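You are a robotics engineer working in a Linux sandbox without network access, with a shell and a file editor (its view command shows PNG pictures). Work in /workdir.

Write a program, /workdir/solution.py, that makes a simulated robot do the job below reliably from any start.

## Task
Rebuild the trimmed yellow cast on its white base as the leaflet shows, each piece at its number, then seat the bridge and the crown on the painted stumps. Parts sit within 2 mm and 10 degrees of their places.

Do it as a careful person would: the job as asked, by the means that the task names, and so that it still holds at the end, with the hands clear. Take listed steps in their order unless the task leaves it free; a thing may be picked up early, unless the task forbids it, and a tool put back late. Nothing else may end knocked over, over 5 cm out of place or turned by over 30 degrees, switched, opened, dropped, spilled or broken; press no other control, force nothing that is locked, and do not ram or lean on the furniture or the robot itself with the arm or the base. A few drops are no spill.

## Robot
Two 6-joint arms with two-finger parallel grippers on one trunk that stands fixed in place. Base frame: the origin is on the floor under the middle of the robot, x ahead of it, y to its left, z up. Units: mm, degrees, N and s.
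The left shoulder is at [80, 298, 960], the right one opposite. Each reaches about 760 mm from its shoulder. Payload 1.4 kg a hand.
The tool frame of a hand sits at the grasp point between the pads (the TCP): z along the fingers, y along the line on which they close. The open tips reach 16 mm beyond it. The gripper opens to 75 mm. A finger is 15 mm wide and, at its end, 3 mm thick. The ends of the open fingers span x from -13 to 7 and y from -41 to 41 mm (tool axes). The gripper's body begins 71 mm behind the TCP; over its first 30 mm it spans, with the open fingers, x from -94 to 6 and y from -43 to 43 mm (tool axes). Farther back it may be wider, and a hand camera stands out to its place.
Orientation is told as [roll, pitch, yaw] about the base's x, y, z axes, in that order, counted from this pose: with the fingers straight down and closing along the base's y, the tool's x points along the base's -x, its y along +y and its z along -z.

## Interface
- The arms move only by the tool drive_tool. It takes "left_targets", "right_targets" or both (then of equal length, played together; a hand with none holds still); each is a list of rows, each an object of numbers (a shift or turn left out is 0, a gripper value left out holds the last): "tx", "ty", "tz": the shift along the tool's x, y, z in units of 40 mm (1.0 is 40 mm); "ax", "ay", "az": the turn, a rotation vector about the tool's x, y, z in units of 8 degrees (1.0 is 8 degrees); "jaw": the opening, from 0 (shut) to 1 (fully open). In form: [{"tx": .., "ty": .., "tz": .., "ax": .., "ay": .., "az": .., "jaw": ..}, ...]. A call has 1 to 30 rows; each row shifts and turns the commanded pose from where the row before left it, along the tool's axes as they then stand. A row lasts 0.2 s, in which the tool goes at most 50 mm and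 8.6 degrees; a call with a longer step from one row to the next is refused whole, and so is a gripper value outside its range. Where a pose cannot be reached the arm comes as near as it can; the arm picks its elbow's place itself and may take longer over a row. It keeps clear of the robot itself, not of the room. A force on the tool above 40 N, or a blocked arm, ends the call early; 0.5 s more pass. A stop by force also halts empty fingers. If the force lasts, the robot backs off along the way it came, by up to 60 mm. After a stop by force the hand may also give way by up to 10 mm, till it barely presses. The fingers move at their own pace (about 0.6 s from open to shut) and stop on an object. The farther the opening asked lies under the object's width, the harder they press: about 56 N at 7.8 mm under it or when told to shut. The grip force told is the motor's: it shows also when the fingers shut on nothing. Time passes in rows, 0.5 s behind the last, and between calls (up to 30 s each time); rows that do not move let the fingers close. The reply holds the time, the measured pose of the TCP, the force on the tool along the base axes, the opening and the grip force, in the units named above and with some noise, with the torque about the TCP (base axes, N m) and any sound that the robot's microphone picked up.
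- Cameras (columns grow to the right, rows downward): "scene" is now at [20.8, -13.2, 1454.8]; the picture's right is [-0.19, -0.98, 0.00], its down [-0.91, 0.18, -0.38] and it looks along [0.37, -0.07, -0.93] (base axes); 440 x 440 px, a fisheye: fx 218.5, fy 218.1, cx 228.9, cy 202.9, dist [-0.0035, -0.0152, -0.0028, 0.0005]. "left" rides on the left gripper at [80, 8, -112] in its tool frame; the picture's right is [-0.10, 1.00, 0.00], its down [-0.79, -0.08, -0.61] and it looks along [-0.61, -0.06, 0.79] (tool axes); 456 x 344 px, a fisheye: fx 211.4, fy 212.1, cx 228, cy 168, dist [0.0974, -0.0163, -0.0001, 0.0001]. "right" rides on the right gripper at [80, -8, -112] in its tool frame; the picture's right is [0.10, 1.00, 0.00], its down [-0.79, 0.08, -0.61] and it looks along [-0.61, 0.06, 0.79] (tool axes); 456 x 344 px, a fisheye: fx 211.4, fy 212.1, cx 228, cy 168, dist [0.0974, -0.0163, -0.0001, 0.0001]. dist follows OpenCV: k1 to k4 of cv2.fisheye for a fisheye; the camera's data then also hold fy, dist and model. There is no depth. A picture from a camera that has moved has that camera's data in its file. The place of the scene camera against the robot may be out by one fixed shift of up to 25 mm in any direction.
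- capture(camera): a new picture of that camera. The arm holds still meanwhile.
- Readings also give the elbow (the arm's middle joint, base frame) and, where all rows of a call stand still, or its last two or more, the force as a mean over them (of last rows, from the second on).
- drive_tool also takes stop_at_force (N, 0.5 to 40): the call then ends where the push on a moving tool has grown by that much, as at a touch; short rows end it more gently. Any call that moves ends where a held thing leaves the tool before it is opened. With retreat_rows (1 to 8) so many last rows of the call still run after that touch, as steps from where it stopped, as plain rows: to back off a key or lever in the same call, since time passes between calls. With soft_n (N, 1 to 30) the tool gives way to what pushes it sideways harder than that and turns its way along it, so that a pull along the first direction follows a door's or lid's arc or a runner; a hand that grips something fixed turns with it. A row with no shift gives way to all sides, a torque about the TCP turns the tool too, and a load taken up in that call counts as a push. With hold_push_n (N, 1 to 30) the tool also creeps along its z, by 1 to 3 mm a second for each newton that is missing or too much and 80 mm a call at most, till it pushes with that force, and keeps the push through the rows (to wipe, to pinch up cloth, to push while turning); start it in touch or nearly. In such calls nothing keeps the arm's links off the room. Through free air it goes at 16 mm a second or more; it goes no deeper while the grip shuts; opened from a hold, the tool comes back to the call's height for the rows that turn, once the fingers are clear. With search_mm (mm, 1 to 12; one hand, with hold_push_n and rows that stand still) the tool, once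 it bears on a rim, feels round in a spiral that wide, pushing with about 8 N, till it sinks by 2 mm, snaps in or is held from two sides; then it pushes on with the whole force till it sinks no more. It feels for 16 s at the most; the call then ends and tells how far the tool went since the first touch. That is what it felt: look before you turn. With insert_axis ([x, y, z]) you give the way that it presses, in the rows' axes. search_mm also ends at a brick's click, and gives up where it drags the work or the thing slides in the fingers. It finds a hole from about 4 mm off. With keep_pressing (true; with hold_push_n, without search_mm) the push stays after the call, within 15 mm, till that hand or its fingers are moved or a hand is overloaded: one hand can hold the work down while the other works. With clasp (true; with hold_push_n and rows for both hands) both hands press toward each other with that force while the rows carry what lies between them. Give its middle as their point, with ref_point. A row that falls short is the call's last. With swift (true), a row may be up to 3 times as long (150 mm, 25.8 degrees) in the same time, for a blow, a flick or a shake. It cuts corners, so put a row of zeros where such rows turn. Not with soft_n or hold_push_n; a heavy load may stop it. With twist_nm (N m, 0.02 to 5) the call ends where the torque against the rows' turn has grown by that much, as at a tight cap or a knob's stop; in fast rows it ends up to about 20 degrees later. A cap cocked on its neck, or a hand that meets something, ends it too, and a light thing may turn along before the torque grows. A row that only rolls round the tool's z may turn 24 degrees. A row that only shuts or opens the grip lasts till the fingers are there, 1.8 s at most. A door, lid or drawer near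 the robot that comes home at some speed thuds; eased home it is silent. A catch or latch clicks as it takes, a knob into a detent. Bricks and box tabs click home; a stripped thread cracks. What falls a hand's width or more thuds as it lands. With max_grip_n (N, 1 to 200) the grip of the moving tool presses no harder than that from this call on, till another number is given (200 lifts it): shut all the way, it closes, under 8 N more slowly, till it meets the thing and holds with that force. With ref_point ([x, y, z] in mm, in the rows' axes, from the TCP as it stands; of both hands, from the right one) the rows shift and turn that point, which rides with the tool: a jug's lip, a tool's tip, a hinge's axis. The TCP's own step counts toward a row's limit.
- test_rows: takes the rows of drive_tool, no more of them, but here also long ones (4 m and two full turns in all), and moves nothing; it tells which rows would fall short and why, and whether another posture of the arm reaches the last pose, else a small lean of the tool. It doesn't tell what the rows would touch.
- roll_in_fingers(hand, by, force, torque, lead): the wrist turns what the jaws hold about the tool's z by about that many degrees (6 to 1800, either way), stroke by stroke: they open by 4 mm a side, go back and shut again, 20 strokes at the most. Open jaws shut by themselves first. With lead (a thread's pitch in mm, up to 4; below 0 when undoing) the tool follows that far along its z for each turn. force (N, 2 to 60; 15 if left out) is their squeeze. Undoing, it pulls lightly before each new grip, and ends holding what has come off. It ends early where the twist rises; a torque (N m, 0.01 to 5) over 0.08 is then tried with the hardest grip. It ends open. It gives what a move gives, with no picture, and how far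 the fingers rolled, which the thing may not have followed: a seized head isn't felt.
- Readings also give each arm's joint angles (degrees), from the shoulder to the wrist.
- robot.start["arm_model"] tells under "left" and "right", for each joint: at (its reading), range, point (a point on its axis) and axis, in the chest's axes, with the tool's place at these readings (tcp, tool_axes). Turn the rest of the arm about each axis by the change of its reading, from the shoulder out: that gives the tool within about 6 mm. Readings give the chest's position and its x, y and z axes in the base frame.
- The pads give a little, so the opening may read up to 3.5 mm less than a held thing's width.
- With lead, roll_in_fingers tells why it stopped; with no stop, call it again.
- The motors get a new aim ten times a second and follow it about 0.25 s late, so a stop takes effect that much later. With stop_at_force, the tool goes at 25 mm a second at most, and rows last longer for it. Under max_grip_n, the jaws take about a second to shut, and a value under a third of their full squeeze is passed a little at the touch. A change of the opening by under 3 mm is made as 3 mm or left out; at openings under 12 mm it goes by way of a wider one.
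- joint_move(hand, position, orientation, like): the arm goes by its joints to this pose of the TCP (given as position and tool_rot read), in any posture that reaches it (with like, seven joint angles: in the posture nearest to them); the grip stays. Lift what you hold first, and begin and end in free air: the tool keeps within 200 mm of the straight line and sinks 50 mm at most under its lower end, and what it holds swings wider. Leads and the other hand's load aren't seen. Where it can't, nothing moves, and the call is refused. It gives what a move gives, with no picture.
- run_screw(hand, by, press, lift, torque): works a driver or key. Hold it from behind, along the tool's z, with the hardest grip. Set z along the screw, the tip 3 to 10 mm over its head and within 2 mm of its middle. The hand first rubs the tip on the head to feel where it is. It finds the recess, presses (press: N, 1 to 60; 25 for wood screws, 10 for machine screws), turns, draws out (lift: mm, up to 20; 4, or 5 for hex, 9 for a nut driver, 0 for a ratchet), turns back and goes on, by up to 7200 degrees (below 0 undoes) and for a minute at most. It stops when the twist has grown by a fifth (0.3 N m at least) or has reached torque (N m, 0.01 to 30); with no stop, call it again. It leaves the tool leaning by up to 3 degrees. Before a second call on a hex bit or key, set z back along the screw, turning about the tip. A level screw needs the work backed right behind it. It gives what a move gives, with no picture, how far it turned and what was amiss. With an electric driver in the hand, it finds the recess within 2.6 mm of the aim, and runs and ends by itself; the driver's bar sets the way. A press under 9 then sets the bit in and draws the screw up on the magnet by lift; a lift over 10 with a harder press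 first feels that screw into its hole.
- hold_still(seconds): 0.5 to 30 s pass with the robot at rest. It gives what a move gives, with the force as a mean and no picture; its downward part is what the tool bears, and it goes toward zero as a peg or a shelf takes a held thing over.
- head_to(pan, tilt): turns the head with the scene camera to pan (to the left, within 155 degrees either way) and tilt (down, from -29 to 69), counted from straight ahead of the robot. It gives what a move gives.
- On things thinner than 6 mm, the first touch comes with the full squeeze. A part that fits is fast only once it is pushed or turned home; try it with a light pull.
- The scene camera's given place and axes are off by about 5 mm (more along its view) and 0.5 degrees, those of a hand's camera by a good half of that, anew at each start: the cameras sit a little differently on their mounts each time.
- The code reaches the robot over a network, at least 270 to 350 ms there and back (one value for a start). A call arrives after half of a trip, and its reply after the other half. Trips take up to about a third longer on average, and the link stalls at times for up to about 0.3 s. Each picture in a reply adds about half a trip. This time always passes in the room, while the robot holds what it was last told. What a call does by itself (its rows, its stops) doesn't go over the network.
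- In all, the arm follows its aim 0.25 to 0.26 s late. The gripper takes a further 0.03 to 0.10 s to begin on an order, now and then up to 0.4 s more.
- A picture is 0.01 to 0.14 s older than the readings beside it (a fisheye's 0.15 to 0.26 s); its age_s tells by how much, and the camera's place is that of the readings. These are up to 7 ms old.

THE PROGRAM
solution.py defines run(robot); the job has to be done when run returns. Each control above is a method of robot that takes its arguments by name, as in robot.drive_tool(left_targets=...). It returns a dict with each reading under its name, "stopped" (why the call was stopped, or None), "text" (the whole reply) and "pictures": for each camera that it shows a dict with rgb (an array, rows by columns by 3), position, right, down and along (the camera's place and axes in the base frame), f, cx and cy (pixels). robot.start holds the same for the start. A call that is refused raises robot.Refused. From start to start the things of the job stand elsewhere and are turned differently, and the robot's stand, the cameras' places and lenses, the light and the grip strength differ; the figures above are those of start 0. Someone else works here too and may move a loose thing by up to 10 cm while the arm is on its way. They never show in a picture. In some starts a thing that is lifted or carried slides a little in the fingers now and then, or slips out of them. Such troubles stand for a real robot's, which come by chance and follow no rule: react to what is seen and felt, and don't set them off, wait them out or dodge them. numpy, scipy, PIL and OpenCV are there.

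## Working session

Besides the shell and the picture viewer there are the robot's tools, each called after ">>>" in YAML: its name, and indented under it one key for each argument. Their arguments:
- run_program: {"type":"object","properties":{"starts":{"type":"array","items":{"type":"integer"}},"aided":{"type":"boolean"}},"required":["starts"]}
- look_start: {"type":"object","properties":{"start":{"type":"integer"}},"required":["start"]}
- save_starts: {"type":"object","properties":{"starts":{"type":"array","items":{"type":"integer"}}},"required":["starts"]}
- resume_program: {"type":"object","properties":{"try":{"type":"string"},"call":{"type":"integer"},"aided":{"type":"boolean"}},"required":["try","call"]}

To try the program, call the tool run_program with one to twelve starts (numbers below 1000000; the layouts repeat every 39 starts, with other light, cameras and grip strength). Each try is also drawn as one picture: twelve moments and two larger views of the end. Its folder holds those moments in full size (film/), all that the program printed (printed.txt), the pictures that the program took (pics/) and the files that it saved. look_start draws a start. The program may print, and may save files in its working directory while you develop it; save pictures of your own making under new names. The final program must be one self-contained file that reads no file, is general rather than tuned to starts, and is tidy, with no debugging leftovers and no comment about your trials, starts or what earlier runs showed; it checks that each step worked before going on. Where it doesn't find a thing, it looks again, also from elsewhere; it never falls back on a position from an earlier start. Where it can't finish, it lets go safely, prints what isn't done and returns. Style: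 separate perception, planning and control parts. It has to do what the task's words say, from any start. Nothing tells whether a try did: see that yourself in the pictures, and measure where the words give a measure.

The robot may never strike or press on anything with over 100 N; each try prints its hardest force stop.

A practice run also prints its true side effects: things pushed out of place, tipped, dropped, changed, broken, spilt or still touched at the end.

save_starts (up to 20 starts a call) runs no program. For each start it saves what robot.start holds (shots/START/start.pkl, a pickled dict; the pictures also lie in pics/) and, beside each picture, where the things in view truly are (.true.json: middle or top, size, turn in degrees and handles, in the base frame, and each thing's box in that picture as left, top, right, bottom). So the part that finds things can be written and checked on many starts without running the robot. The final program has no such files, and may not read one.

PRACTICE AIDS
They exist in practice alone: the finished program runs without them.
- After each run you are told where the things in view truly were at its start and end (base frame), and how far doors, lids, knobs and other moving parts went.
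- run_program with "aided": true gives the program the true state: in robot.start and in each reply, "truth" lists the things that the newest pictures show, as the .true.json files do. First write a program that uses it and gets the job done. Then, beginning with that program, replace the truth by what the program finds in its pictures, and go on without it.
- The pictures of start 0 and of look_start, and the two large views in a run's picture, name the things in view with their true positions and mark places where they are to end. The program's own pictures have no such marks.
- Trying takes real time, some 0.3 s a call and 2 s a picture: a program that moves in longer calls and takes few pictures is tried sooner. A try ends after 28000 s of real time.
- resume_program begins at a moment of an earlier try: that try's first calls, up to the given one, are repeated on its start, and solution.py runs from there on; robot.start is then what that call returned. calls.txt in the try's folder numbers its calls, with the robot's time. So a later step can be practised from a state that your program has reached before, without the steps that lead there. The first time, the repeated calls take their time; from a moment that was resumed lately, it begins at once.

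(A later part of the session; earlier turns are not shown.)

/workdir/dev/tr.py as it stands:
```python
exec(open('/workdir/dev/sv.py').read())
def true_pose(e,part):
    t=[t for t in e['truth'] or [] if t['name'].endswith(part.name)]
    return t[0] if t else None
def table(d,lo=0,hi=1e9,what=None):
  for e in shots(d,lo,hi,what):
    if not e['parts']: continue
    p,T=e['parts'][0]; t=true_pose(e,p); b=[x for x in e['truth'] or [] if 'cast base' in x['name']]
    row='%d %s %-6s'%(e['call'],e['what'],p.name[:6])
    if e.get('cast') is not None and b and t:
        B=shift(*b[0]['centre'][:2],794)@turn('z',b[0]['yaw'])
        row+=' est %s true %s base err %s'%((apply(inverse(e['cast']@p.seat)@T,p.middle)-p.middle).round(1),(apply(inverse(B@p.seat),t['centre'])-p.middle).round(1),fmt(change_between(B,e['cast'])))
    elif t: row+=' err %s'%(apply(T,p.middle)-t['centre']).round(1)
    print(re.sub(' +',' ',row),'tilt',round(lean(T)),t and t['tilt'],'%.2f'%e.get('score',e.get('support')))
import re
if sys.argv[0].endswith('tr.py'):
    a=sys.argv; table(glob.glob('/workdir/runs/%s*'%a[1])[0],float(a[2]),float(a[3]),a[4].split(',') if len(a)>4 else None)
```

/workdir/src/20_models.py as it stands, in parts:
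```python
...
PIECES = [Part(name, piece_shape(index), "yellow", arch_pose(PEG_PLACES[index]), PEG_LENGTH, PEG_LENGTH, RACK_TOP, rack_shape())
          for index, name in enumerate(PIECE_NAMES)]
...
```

```bash
cd /workdir && python dev/tr.py 028_start4 255 340 | cut -c1-150; python dev/sv.py 028_start4 292 340 - 10 60; python - <<'E'
exec(open('/workdir/dev/env.py').read())
for p in PIECES:
    vol=[ConvexHull(q).volume for q in p.shape.parts]; print(p.name,'com',np.average([q.mean(0) for q in p.shape.parts],0,vol).round(2),[r[2,:3].round(2).tolist() for r in p.rests])
E
```

```text
256 sight short err [-0.6 2.1 4.1] tilt 0 0 1.22
258 sight short err [-0.4 0.9 3.2] tilt 0 0 1.22
261 sight short err [0.5 0.2 2.1] tilt 1 0 1.28
263 sight short err [0.4 0.5 3. ] tilt 0 0 1.30
265 sight short err [0.3 0.7 2.8] tilt 0 0 1.29
269 held short err [-0.6 1.1 1.6] tilt 1 1 1.31
272 held short est [ 4.7 -6.3 45.2] true [ 4.5 -6.5 42.2] base err [ 2.2 4.8 -0.1 -0.3 -0.4 0.6] tilt 2 0 1.34
274 held short est [ 1.1 -5.9 20.1] true [ 1.5 -5.5 17.2] base err [ 2.3 3.6 0.6 -0.5 -0.5 0.7] tilt 1 2 1.32
276 held short est [ 3.4 -2.8 16. ] true [ 3.5 -2.5 13.2] base err [ 1.9 4.1 0.3 -0.4 -0.4 0.7] tilt 1 2 1.32
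278 held short est [ 3.1 -3.9 12.2] true [ 3.5 -3.5 10.2] base err [ 1.6 3.3 -0.6 -0.3 -0.5 0.6] tilt 0 2 1.27
280 held short est [ 1.1 0. 12.2] true [ 0.5 -0.5 10.2] base err [ 1.9 3.8 -0.2 -0.2 -0.7 0.6] tilt 1 3 1.12
282 held short est [-0.9 -1.1 6.8] true [-0.5 -1.5 4.2] base err [ 1.6 3.3 0.2 -0.2 -0.6 0.5] tilt 2 3 1.04
284 held short est [-0.7 -0.6 2.6] true [-0.5 -0.5 0.2] base err [ 1.2 2.4 -0.3 -0.4 -0.5 0.6] tilt 2 3 1.05
286 held short est [-0.8 -0.5 2.5] true [-0.5 -0.5 0.2] base err [ 0.7 1.9 -1.1 -0.5 -0.3 0.6] tilt 2 3 1.02
291 check short est [ 0.2 -0.1 -0. ] true [-0.5 -0.5 -0.8] base err [1.1 1.8 0. 0. 0. 0.3] tilt 1 0 1.11
295 sight long f err [ 0.6 -0. -3.5] tilt 0 0 1.24
297 sight long f err [ 0.7 -0.1 -2.6] tilt 1 0 1.20
299 sight long f err [ 0.4 0. -1.8] tilt 1 0 1.35
303 held long f err [ 0.4 0.3 -2.1] tilt 2 0 1.35
306 held long f err [ 0.2 2.1 -0.9] tilt 1 2 1.35
314 held long f err [-0.7 2.4 -0.2] tilt 2 1 1.29
318 sight long f err [-11.3 18.4 5.4] tilt 0 90 0.12
red die com [-0.   0.1  7.2] [[0.0, 0.0, 1.0], [-1.0, -0.05, 0.0], [1.0, -0.05, 0.0], [-0.0, 1.0, 0.0], [0.0, -1.0, 0.0], [-0.0, 0.0, -1.0], [0.0, -0.85, -0.53], [0.0, 0.86, -0.51]]
gap piece com [-0.01  0.18  7.19] [[0.0, 0.0, 1.0], [-1.0, -0.08, 0.0], [1.0, -0.07, 0.0], [-0.0, 1.0, -0.0], [0.0, -1.0, -0.0], [-0.0, 0.0, -1.0]]
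blue die com [-0.03  0.1   6.62] [[0.0, 0.0, 1.0], [-1.0, -0.08, 0.0], [1.0, -0.07, 0.0], [-0.0, 1.0, -0.0], [0.0, -1.0, 0.0], [0.0, -0.82, -0.57], [-0.0, 0.0, -1.0], [0.0, 0.84, -0.55]]
short front piece com [-0.19  1.05  9.19] [[0.0, 0.0, 1.0], [0.9, -0.44, 0.0], [-0.81, -0.58, 0.0], [0.01, -0.92, -0.38], [0.06, 0.06, -1.0], [-0.06, 0.87, -0.49], [0.14, 0.99, 0.0], [0.02, -1.0, 0.0], [0.67, -0.32, 0.67]]
long front piece com [0.24 1.54 9.45] [[0.0, 0.0, 1.0], [-0.02, -0.91, -0.41], [-0.06, -0.13, -0.99], [-0.9, -0.43, 0.0], [0.01, 0.92, -0.39], [-0.56, -0.26, 0.78], [0.01, 1.0, -0.0], [-0.04, -1.0, 0.0]]
green die com [0.03 0.17 7.25] [[0.0, 0.0, 1.0], [1.0, -0.08, 0.0], [-1.0, -0.07, 0.0], [0.0, 1.0, -0.0], [-0.0, -1.0, 0.0], [-0.0, 0.0, -1.0], [0.0, -0.84, -0.54], [0.0, 0.86, -0.51]]
molar piece com [-0.05  0.08  9.87] [[0.0, 0.0, 1.0], [-1.0, -0.03, 0.0], [1.0, -0.06, -0.0], [0.0, -0.97, -0.26], [-0.0, 0.0, -1.0], [0.0, 0.97, -0.23]]
```

View /workdir/dev/a.png

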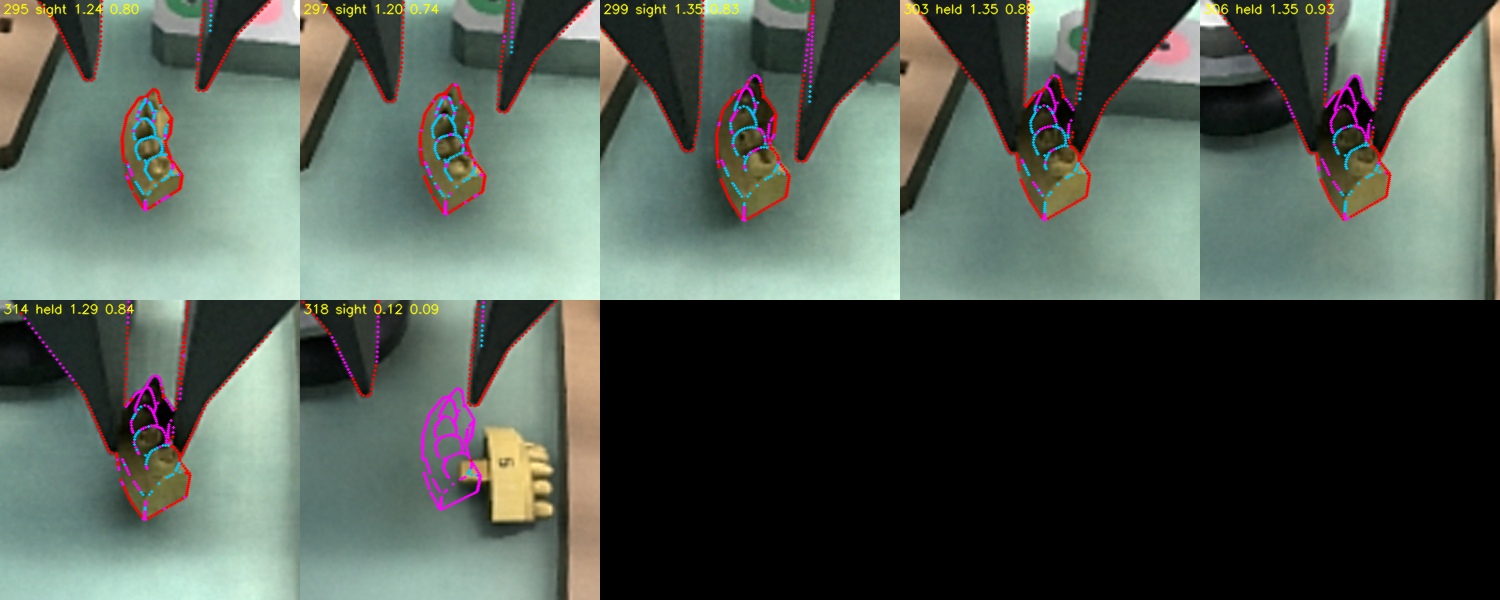

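```bash
cd /workdir; ls; wc -l src/*.py dev/*.py; ls runs | tail -5
```

```text
dev
pics
runs
shots
solution.py
src
start0
   161 src/00_geometry.py
    78 src/10_kinematics.py
   236 src/20_models.py
   266 src/30_tracking.py
    94 src/35_finding.py
    91 src/40_calibration.py
   273 src/45_survey.py
    45 src/47_following.py
   110 src/50_room.py
    98 src/55_routes.py
   257 src/57_grips.py
   201 src/60_arm.py
   243 src/70_job.py
   332 src/75_handling.py
    59 src/80_run.py
    22 dev/arm_fit.py
    39 dev/arm_fit2.py
    21 dev/arm_fit3.py
    34 dev/arm_fit4.py
    76 dev/base_fit.py
    23 dev/cal2.py
    27 dev/cal3.py
    15 dev/crop.py
     8 dev/ed.py
    53 dev/env.py
    21 dev/ex.py
    20 dev/exp_a.py
    29 dev/exp_b.py
    72 dev/exp_c.py
    58 dev/exp_cal.py
    17 dev/exp_d.py
    38 dev/exp_e.py
    19 dev/exp_f.py
    26 dev/exp_fr.py
    47 dev/exp_rep.py
    13 dev/exp_run.py
     8 dev/exp_s.py
    20 dev/exp_t.py
    34 dev/fit2.py
    40 dev/fit3.py
    62 dev/fit4.py
    22 dev/fr_an.py
    38 dev/harness.py
    63 dev/lib0.py
    11 dev/mk.py
    14 dev/mont.py
    70 dev/pm.py
    48 dev/reach.py
     9 dev/rs.py
    20 dev/sv.py
    13 dev/t.py
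    14 dev/t2.py
    12 dev/t_cal.py
     8 dev/t_chk.py
    11 dev/t_chk2.py
    15 dev/t_dest.py
    12 dev/t_g.py
    17 dev/t_id.py
    17 dev/t_p2.py
    15 dev/t_park.py
    14 dev/t_plan.py
    15 dev/t_reach.py
     5 dev/t_rel.py
    14 dev/t_seat.py
    10 dev/tab.py
    17 dev/tr.py
    26 dev/vis0.py
    22 dev/vs.py
    56 dev/xlib.py
  3994 total
025_start4
026_start0
026_start4
027_start4
028_start4
```

```bash
cd /workdir; cat src/00_geometry.py src/10_kinematics.py src/20_models.py
```

```text
import functools
import itertools
from dataclasses import dataclass, field, replace

import cv2
import numpy as np
from scipy import ndimage
from scipy.optimize import least_squares
from scipy.spatial import ConvexHull
from scipy.spatial.transform import Rotation


class Trouble(Exception):
    """A step that did not work."""


class Hopeless(Trouble):
    """A step that is not worth another try."""


class BaseMoved(Trouble):
    """The base is not seen where it was."""


# ======================================================================================
# Geometry. A pose is a 4 x 4 matrix; lengths are in mm.
# ======================================================================================

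def make_pose(axes=None, origin=(0, 0, 0)):
    pose = np.eye(4)
    if axes is not None:
        pose[:3, :3] = axes
    pose[:3, 3] = origin
    return pose


def shift(x, y, z):
    return make_pose(None, (x, y, z))


def turn(axis, degrees):
    return make_pose(Rotation.from_euler(axis, degrees, degrees=True).as_matrix())


def inverse(pose):
    return make_pose(pose[:3, :3].T, -pose[:3, :3].T @ pose[:3, 3])


def apply(pose, points):
    return np.asarray(points, float) @ pose[:3, :3].T + pose[:3, 3]


def from_twist(twist):
    """The pose with that shift (mm) and rotation vector (radians)."""
    return make_pose(cv2.Rodrigues(np.array(twist[3:], float))[0], twist[:3])


def to_twist(pose):
    return np.r_[pose[:3, 3], Rotation.from_matrix(pose[:3, :3]).as_rotvec()]


def between(a, b, fraction):
    return a @ from_twist(to_twist(inverse(a) @ b) * fraction)


def separation(a, b):
    """The distance (mm) and the angle (degrees) between two poses."""
    twist = to_twist(inverse(a) @ b)
    return np.linalg.norm(twist[:3]), np.degrees(np.linalg.norm(twist[3:]))


def turned_to(pose, other, point):
    """The pose, turned about a point of its own till it has the other's axes."""
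    return make_pose(other[:3, :3], apply(pose, point) - other[:3, :3] @ point)


def unit(vectors):
    vectors = np.asarray(vectors, float)
    return vectors / (np.linalg.norm(vectors, axis=-1, keepdims=True) + 1e-12)


def heading(pose):
    return np.degrees(np.arctan2(pose[1, 0], pose[0, 0]))


def lean(pose):
    """The angle between a pose's z axis and the vertical, in degrees."""
    return np.degrees(np.arccos(np.clip(pose[2, 2], -1, 1)))


class Shape:
    """A rigid thing: a union of convex parts, with points sampled along its edges.

    parts are (points, material); marks are (outline, normal, material), for the patches
    that lie in a face, with their outline running anticlockwise about the normal.
    """

    def __init__(self, parts, marks=(), spacing=0.9):
        self.parts = [np.asarray(points, float) for points, _ in parts]
        self.materials = [material for _, material in parts]
        self.marks = [(np.asarray(o, float), np.asarray(n, float), m) for o, n, m in marks]
        self.corners = np.vstack(self.parts + [outline for outline, _, _ in self.marks])
        self.planes, self.spheres, edges, first = [], [], [], 0
        for points, material in zip(self.parts, self.materials):
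            hull = ConvexHull(points)
            self.planes.append(np.unique(hull.equations.round(5), axis=0))
            middle = (points.min(0) + points.max(0)) / 2
            self.spheres.append((middle, np.linalg.norm(points - middle, axis=1).max()))
            for face, (triangle, others) in enumerate(zip(hull.simplices, hull.neighbors)):
                for k, other in enumerate(others):
                    n1, n2 = hull.equations[face, :3], hull.equations[other, :3]
                    if other > face and n1 @ n2 < 0.9995:
                        i, j = np.delete(triangle, k) + first
                        edges.append((i, j, n1, n2, material, len(self.planes) - 1))
            first += len(points)
        for outline, normal, material in self.marks:
            for k in range(len(outline)):
                edges.append((first + k, first + (k + 1) % len(outline), normal, normal, material, -1))
            first += len(outline)
        self._sample(edges, spacing)

    def _sample(self, edges, spacing):
        rows = []
        for i, j, *rest in edges:
            length = np.linalg.norm(self.corners[j] - self.corners[i])
            count = max(1, round(length / spacing))
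            rows += [(i, j, (k + 0.5) / count, length / count, *rest) for k in range(count)]
        i, j, fraction, length, n1, n2, material, part = map(np.array, zip(*rows))
        points = self.corners[i] + fraction[:, None] * (self.corners[j] - self.corners[i])

        def buried(offsets):
            inside = [((points + 0.03 * offsets) @ planes[:, :3].T + planes[:, 3]).max(1) < 0 for planes in self.planes]
            return np.any([mask & (part != index) for index, mask in enumerate(inside)], 0) & (part >= 0)

        keep = ~buried(unit(n1 + n2))
        n1, n2 = (np.where(buried(a - b)[:, None], unit(b + 0.2 * a), a) for a, b in ((n1, n2), (n2, n1)))
        rounded = np.array([len(corners) > 16 for corners in self.parts])[part]
        self.sharp = (((n1 * n2).sum(1) < 0.85) & ~rounded & (material != "black"))[keep]
        self.ends, self.fraction = np.c_[i, j][keep], fraction[keep]
        self.points, self.length = points[keep], length[keep]
        self.tangent = unit(self.corners[j] - self.corners[i])[keep]
        self.to_corner = (np.minimum(fraction, 1 - fraction)
                          * np.linalg.norm(self.corners[j] - self.corners[i], axis=1))[keep]
        self.n1, self.n2, self.material, self.part = n1[keep], n2[keep], material[keep], part[keep]

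    def cast(self, origin, directions):
        """For unit rays in the shape's frame: the distance to the first part met, and that part."""
        nearest = np.full(len(directions), np.inf)
        which = np.full(len(directions), -1)
        for index, (planes, (middle, radius)) in enumerate(zip(self.planes, self.spheres)):
            offset = middle - origin
            near = np.flatnonzero(offset @ offset - (directions @ offset) ** 2 < radius ** 2)
            if not len(near):
                continue
            slope = directions[near] @ planes[:, :3].T
            crossing = -(planes[:, :3] @ origin + planes[:, 3]) / np.where(slope == 0, 1e-12, slope)
            enter = np.where(slope < 0, crossing, -np.inf).max(1)
            leave = np.where(slope >= 0, crossing, np.inf).min(1)
            hit = (enter < leave) & (enter > 0) & (enter < nearest[near])
            nearest[near[hit]], which[near[hit]] = enter[hit], index
        return nearest, which


# ======================================================================================
# The arms: six joints, in degrees, from the shoulder out.
# ======================================================================================

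FINGERS_DOWN = make_pose(np.diag([-1.0, 1.0, -1.0]))


def rotations(axis, radians):
    """A stack of rotation matrices about the x (0), y (1) or z (2) axis."""
    i, j = (axis + 1) % 3, (axis + 2) % 3
    stack = np.zeros(np.shape(radians) + (3, 3))
    stack[..., axis, axis] = 1
    stack[..., i, i] = stack[..., j, j] = np.cos(radians)
    stack[..., j, i] = np.sin(radians)
    stack[..., i, j] = -stack[..., j, i]
    return stack


class Kinematics:
    UPPER_ARM, FOREARM, ELBOW_OFFSET, WRIST, SHOULDER_OFFSET = 264.0, 245.0, 60.0, 74.0, 20.0
    WRIST_TO_TOOL = np.array([44.0, 0.0, 166.3])
    LOW = np.array([-140.0, -80.0, 22.0, -85.0, 6.0, -115.0])
    HIGH = np.array([165.0, 112.0, 170.0, 85.0, 174.0, 115.0])

    def __init__(self, hand):
        self.side = 1.0 if hand == "right" else -1.0
        self.root = np.array([60.0, -300.0 * self.side, 960.0])

    def chain(self, joints):
        """The shoulder, the elbow, the forearm's end, the wrist and the tool's pose."""
        q = np.radians(np.moveaxis(np.asarray(joints, float), -1, 0))
        swing = rotations(2, self.side * q[0])
        fore = q[1] + q[2] - np.pi / 2
        hand = swing @ rotations(1, fore + q[3] - np.pi / 2)
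        shoulder = self.root + swing @ [self.SHOULDER_OFFSET, 0, 0]
        elbow = shoulder + swing @ rotations(1, q[1]) @ [0, 0, self.UPPER_ARM]
        end = elbow + swing @ rotations(1, fore) @ [self.FOREARM, 0, self.ELBOW_OFFSET]
        wrist = end + hand @ [0, 0, -self.WRIST]
        pose = np.zeros(wrist.shape[:-1] + (4, 4))
        pose[..., :3, :3] = (hand @ rotations(0, -self.side * (q[4] - np.pi / 2))
                             @ rotations(2, -self.side * q[5]) @ FINGERS_DOWN[:3, :3])
        pose[..., :3, 3] = wrist + pose[..., :3, :3] @ self.WRIST_TO_TOOL
        pose[..., 3, 3] = 1
        return shoulder, elbow, end, wrist, pose

    def forward(self, joints):
        return self.chain(joints)[-1]

    def solve(self, poses):
        """The joints for tool poses; out of reach, the elbow's angle is under its limit."""
        axes = poses[..., :3, :3]
        wrist = poses[..., :3, 3] - axes @ self.WRIST_TO_TOOL - self.root
        swing = np.arctan2(wrist[..., 1], wrist[..., 0])
        local = rotations(2, -swing) @ axes @ FINGERS_DOWN[:3, :3]
        pitch = np.arctan2(local[..., 0, 2], local[..., 2, 2])
        roll = -np.arcsin(np.clip(local[..., 1, 2], -1, 1))
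        spin = np.arctan2(local[..., 1, 0], local[..., 1, 1])
        out = np.hypot(wrist[..., 0], wrist[..., 1]) - self.SHOULDER_OFFSET + self.WRIST * np.sin(pitch)
        up = wrist[..., 2] + self.WRIST * np.cos(pitch)
        upper, fore = self.UPPER_ARM, np.hypot(self.FOREARM, self.ELBOW_OFFSET)
        bend = np.arccos(np.clip((out ** 2 + up ** 2 - upper ** 2 - fore ** 2) / (2 * upper * fore), -1, 1))
        lift = np.arctan2(out, up) - np.arctan2(fore * np.sin(bend), upper + fore * np.cos(bend))
        elbow = bend + np.arctan2(self.ELBOW_OFFSET, self.FOREARM)
        return np.degrees(np.stack([self.side * swing, lift, elbow, pitch - lift - elbow + np.pi,
                                    np.pi / 2 - self.side * roll, -self.side * spin], -1))

    def margin(self, joints):
        """How many degrees the tightest joint has left."""
        return np.minimum(joints - self.LOW, self.HIGH - joints).min(-1)

    def jacobian(self, joints, tool_point=(0, 0, 0)):
        """The shift (mm) of a point of the tool and its turn (degrees) for a degree of each joint."""
        poses = self.forward(joints + np.vstack([np.zeros(6), 0.01 * np.eye(6)]))
        points = poses[:, :3, :3] @ np.asarray(tool_point, float) + poses[:, :3, 3]
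        turns = Rotation.from_matrix(poses[1:, :3, :3] @ poses[0, :3, :3].T).as_rotvec(degrees=True)
        return np.c_[points[1:] - points[0], turns].T / 0.01


# ======================================================================================
# The things of the job, as shapes.
# ======================================================================================

BENCH = 740.0
BASE_HEIGHT = 54.0

# In the base's frame the top face is at z = 0 and the front teeth are toward -y.
BASE_OUTLINE = [(12.01, -40.81), (30.22, -30.70), (41.23, -8.66), (41.24, 23.52), (30.16, 35.65)]
# Sockets 1 to 7: x, y, the angle of the outward direction, and the outer and inner widths.
SOCKETS = [(-25.49, 12.54, 185.4, 5.35, 3.68), (-23.89, 2.18, 193.5, 5.35, 3.68), (-21.04, -6.49, 203.1, 5.35, 3.68),
           (-11.57, -19.51, 234.6, 9.34, 5.75), (14.63, -16.95, 316.2, 9.34, 5.75), (23.99, 2.22, 346.5, 5.35, 3.68),
           (25.60, 12.55, 354.6, 5.35, 3.68)]
SOCKET_LENGTH = 8.03
BASE_DIGITS = [(-37.2, 11.3), (-35.3, -0.5), (-31.6, -10.9), (-18.2, -28.9), (23.0, -24.9), (35.2, -0.4), (37.2, 12.3)]


def prism(outline, bottom, top):
    return [(x, y, z) for z in (bottom, top) for x, y in outline]


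def box(low, high):
    return np.array(list(itertools.product(*zip(low, high))), float)


def ring(radius, count=16):
    angles = np.arange(count) * 2 * np.pi / count
    return radius * np.c_[np.cos(angles), np.sin(angles)]


def socket_pose(index):
    """A socket's mouth in the base's frame: its -y points out of the arch."""
    x, y, outward, _, _ = SOCKETS[index]
    return shift(x, y, 0) @ turn("z", outward + 90)


def base_shape():
    outline = BASE_OUTLINE + [(-x, y) for x, y in BASE_OUTLINE[::-1]]
    half, holes = SOCKET_LENGTH / 2, []
    for index, (_, _, _, outer, inner) in enumerate(SOCKETS):
        mouth = [(-outer / 2, -half, 0), (outer / 2, -half, 0), (inner / 2, half, 0), (-inner / 2, half, 0)]
        holes.append((apply(socket_pose(index), mouth), (0, 0, 1), "dark"))
    return Shape([(prism(outline, -13, 0), "white"), (prism(ring(49), -16, -12), "hidden")], holes, spacing=1.3)


BASE = base_shape()

# The cast is an arch that is sawn into seven pieces. Places on it are lengths from the front's middle.
# A piece's frame is at the root of its peg, with x along the arch and -y pointing out of it.
PIECE_NAMES = ("red die", "gap piece", "blue die", "short front piece", "long front piece", "green die", "molar piece")
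ENDS = ((-52.9, -43.7), (-42.9, -32.75), (-32.05, -25.3), (-24.55, -0.05), (0.3, 32.15), (32.8, 42.9), (43.6, 52.85))
PEG_PLACES = (-48.3, -37.82, -28.64, -12.31, 16.31, 37.82, 48.3)
PEG_LENGTH, STUMP_FOOT, STUMP_HEIGHT = 9.8, 13.3, 4.6
# Half of a cross-section, as (y, z).
DIE_SECTION = ((7, 0), (7, 10.4), (3.5, STUMP_FOOT))
GAP_SECTION = ((7, 0), (7, 9.85), (4.05, 11.7), (1.4, 12.5))
GUM_SECTION = ((7, 0), (7, 9.85), (4.4, 12.7), (2.2, 14.2))
# Place, width, depth, height, and the share of the width and of the depth that is left near the top.
TEETH = ((2.4, 4.1, 5.6, 21.2, 1.0, 0.54), (8.2, 4.9, 5.5, 21.3, 1.0, 0.54), (14.65, 6.1, 7.0, 20.9, 0.82, 0.59),
         (21.4, 5.6, 8.1, 19.8, 1.0, 0.94), (28.6, 6.4, 8.3, 19.7, 0.91, 0.94), (48.3, 9.3, 9.7, 20.8, 1.0, 0.98))
# Length, outer width and inner width, at the root and at the tip.
SMALL_PEG, LARGE_PEG = ((7.1, 3.8, 2.8), (5.8, 2.6, 1.85)), ((7.1, 7.9, 4.9), (5.6, 6.5, 4.1))
# The colour, and the width and depth at the foot and at the top.
STUMPS = {0: ("red", (5.5, 6.0), (4.2, 4.8)), 2: ("blue", (3.3, 5.1), (2.4, 3.9)), 5: ("green", (5.5, 6.0), (4.2, 4.8))}
# The porcelain teeth, by the piece that they sit on: width, depth and height of the rim and of three rings.
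CAPS = {0: ((7.3, 8.2, 0), (9.2, 10.3, 2.8), (9.5, 10.0, 5.5), (7.7, 7.9, 7.6)),
        1: ((5.4, 4.9, 1.2), (10.3, 10.5, 3.0), (10.5, 10.1, 5.6), (8.3, 7.7, 7.7)),
        2: ((4.8, 6.3, 0), (6.6, 8.5, 3.4), (6.8, 8.0, 5.7), (4.4, 6.4, 7.8)),
        5: ((7.6, 7.9, 0), (9.8, 10.4, 3.0), (9.9, 10.2, 5.5), (8.4, 8.2, 7.6))}
# The racks: a board, and the height at which the porcelain sits on its posts.
RACK_SIZE, RACK_TOP, POST_HEIGHT = (48.0, 190.0), 14.8, 7.5


def arch_pose(place):
    x = 26.04 * np.sin(np.linspace(-1.5, 1.5, 601))
    y = 23.83 - 46.87 * (1 - np.abs(x / 26.04) ** 2.25) ** (1 / 2.25)
    length = np.r_[0, np.cumsum(np.hypot(np.diff(x), np.diff(y)))]
    angle = np.degrees(np.arctan2(np.gradient(y), np.gradient(x)))
    x, y, angle = (np.interp(place + length[-1] / 2, length, column) for column in (x, y, angle))
    return shift(x, y, 0) @ turn("z", angle)


def oval(width, depth, height, corners=8):
    circle = ring(1, 2 * corners)[1::2]
    outline = np.sign(circle) * np.abs(circle) ** 0.77 * [width, depth] * (0.49 + 0.24 / corners)
    return np.c_[outline, np.full(corners, height)]


def oblong(width, depth, height):
    return np.array([(x * width / 2, y * depth / 2, height) for x, y in ((-1, -1), (1, -1), (1, 1), (-1, 1))])


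def tooth(width, depth, height, upper_width, upper_depth):
    upper = width * upper_width, depth * upper_depth
    return np.vstack([oval(0.8 * width, 0.8 * depth, 12.6), oval(width, depth, 15.1),
                      oval(*upper, height - 1.7), oval(0.65 * upper[0], 0.6 * upper[1], height)])


def piece_shape(index):
    own = inverse(arch_pose(PEG_PLACES[index]))
    start, end = ENDS[index]
    teeth = [(side * place, size) for place, *size in TEETH for side in (-1, 1)
             if start < side * place < end and index not in STUMPS]
    half = DIE_SECTION if index in STUMPS else GUM_SECTION if teeth else GAP_SECTION
    section = [(0, side * y - 0.2 * (len(teeth) > 1), z) for y, z in half for side in (-1, 1)]
    slices = [apply(own @ arch_pose(place), section) for place in np.linspace(start, end, max(1, len(teeth)) + 1)]
    parts = [(np.vstack(pair), "yellow") for pair in zip(slices, slices[1:])]
    parts += [(apply(own @ arch_pose(place), tooth(*size)), "yellow") for place, size in teeth]
    peg = zip(LARGE_PEG if len(teeth) > 1 else SMALL_PEG, (0.3, -PEG_LENGTH))
    parts.append(([(side * width / 2, y * length / 2, z) for (length, outer, inner), z in peg
                   for y, width in ((-1, outer), (1, inner)) for side in (-1, 1)], "yellow"))
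    if index in STUMPS:
        colour, foot, top = STUMPS[index]
        parts.append((np.vstack([oblong(*foot, STUMP_FOOT - 0.1), oblong(*top, STUMP_FOOT + STUMP_HEIGHT)]), colour))
    return Shape(parts)


def porcelain_shape(middle, indices):
    """Porcelain teeth in the frame of the middle one, which is at the level of their rims."""
    parts = []
    for index in indices:
        rim, *rings = CAPS[index]
        points = np.vstack([oblong(*rim) if index in STUMPS else oval(*rim)] + [oval(*size, 12) for size in rings])
        parts.append((apply(inverse(arch_pose(PEG_PLACES[middle])) @ arch_pose(PEG_PLACES[index]), points), "porcelain"))
    return Shape(parts)


def resting_poses(shape):
    """The poses in which a shape lies steady on the plane z = 0, the steadiest first."""
    volumes = [ConvexHull(points).volume for points in shape.parts]
    middle = np.average([points.mean(0) for points in shape.parts], 0, volumes)
    hull, found = ConvexHull(shape.corners), []
    for plane in np.unique(hull.equations.round(3), axis=0):
        axes = Rotation.align_vectors([[0, 0, -1]], [plane[:3]])[0].as_matrix()
        points = (shape.corners - middle) @ axes.T
        height = -points[:, 2].min()
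        foot = ConvexHull(points[points[:, 2] < 0.25 - height, :2], qhull_options="QJ")
        found.append((-foot.equations[:, 2].max() / height, shift(0, 0, height) @ make_pose(axes) @ shift(*-middle)))
    poses = []
    for steadiness, pose in sorted(found, key=lambda item: -item[0]):
        if steadiness > 0.045 and all(pose[2, :3] @ other[2, :3] < 0.95 for other in poses):
            poses.append(pose)
    return poses


def rack_shape(middle=None, indices=()):
    """The bit of a rack under a part, in that part's frame, with the posts for those porcelain teeth."""
    top = -POST_HEIGHT if indices else 0.0
    posts = [(apply(inverse(arch_pose(PEG_PLACES[middle])) @ arch_pose(PEG_PLACES[index]),
                    np.vstack([oblong(*STUMPS[index][1], z) for z in (top, 0)])), "porcelain") for index in indices]
    return Shape([(box((-20, -20, top - RACK_TOP), (20, 20, top)), "wood")] + posts, spacing=20)


@dataclass(eq=False)
class Part:
    """A thing to be placed: its seat in the base's frame, and how high over that it enters.

    It stands upright on the plane z = -foot of its own frame. In a rack, its origin is at the height racked.
    """
    name: str
    shape: Shape
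    material: str
    seat: np.ndarray
    entry: float
    foot: float
    racked: float
    rack: Shape

    def __post_init__(self):
        self.hull = self.shape.corners[ConvexHull(self.shape.corners).vertices]
        self.middle = (self.hull.min(0) + self.hull.max(0)) / 2
        self.upright = shift(*-self.middle[:2], self.foot)
        self.rests = [self.upright] + [pose for pose in resting_poses(self.shape) if lean(pose) > 15][:9]


PIECES = [Part(name, piece_shape(index), "yellow", arch_pose(PEG_PLACES[index]), PEG_LENGTH, PEG_LENGTH, RACK_TOP, rack_shape())
          for index, name in enumerate(PIECE_NAMES)]
BRIDGE, CROWN = (Part(name, porcelain_shape(middle, indices), "porcelain", PIECES[middle].seat @ shift(0, 0, STUMP_FOOT),
                      STUMP_HEIGHT, 0.0, RACK_TOP + POST_HEIGHT, rack_shape(middle, [k for k in indices if k in STUMPS]))
                 for name, middle, indices in (("bridge", 1, (0, 1, 2)), ("crown", 5, (5,))))
PARTS = PIECES + [BRIDGE, CROWN]


def set_in_order(parts):
    return [part for part in PARTS if part in parts]


@functools.lru_cache(maxsize=None)
def cast_shape(seated):
    """The base with those parts in their seats."""
    lumps = list(zip(BASE.parts, BASE.materials))
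    for part in seated:
        lumps += [(apply(part.seat, points), material) for points, material in zip(part.shape.parts, part.shape.materials)]
    return Shape(lumps, [mark for mark, piece in zip(BASE.marks, PIECES) if piece not in seated], spacing=1.3)


# The leaflet's frame is on the bench under the middle of its lower edge, with y toward its back.
LEAFLET_WIDTH, LEAFLET_LENGTH, LEAFLET_LEAN, LEAFLET_DEPTH = 420.0, 297.0, 30.0, 193.0
LEAFLET_FACE = shift(0, 0, 7.5) @ turn("x", -LEAFLET_LEAN)
LEAFLET = Shape([(apply(LEAFLET_FACE, box((-LEAFLET_WIDTH / 2, 0, 0), (LEAFLET_WIDTH / 2, 1, LEAFLET_LENGTH))), "white")], spacing=6)

# The hand, in its tool frame.
CAMERA_AXES = np.array([[-0.0978, 0.9952, 0.0], [-0.7864, -0.0773, -0.6127], [-0.6098, -0.0599, 0.7903]]).T
FULL_OPENING = 75.0


def camera_mount(hand):
    mirror = np.diag([1.0, 1.0 if hand == "left" else -1.0, 1.0])
    axes = mirror @ CAMERA_AXES @ np.diag([mirror[1, 1], 1, 1])
    return make_pose(Rotation.from_matrix(axes).as_matrix(), mirror @ [80, 8, -112])


# Cuts through a finger: z, the x of its back edge, and from the closing plane the y of the inner
# and outer face at its front edge and of the inner face at its back edge.
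FINGER_FRONT = 6.0
FINGER_CUTS = ((15.4, -6.7, 0.0, 2.55, 0.0), (-11.7, -32.0, 1.2, 7.44, 1.2), (-38.0, -64.0, 3.0, 18.4, 5.0), (-60.0, -90.0, 4.0, 24.0, 6.0))
# The corners of a finger's inner face, and the point between the pads that a grip is steered by.
PAD_CORNERS = np.array([(6.5, 0, 16), (-5.5, 0, 16), (-32, 0, -11.7), (-64, 0, -38), (6.5, 0, -38)])
PAD_MIDDLE = np.array([0.0, 0.0, 12.0])


@functools.lru_cache(maxsize=None)
def fingers_shape(tenths):
    """Both fingers in the tool's frame, at an opening in tenths of a mm."""
    parts = []
    for side in (-1, 1):
        cuts = [[(x, side * (tenths / 20 + y), z) for x, y in ((FINGER_FRONT, inner), (FINGER_FRONT, outer), (back, rear), (back, rear + 0.5 * outer))]
                for z, back, inner, outer, rear in FINGER_CUTS]
        parts += [(cuts[0] + cuts[1], "black"), (cuts[1] + cuts[2], "black"), (cuts[2] + cuts[3], "hidden")]
    return Shape(parts, spacing=1.5)


def fingers(opening):
    return fingers_shape(max(0, round(10 * opening)))
```

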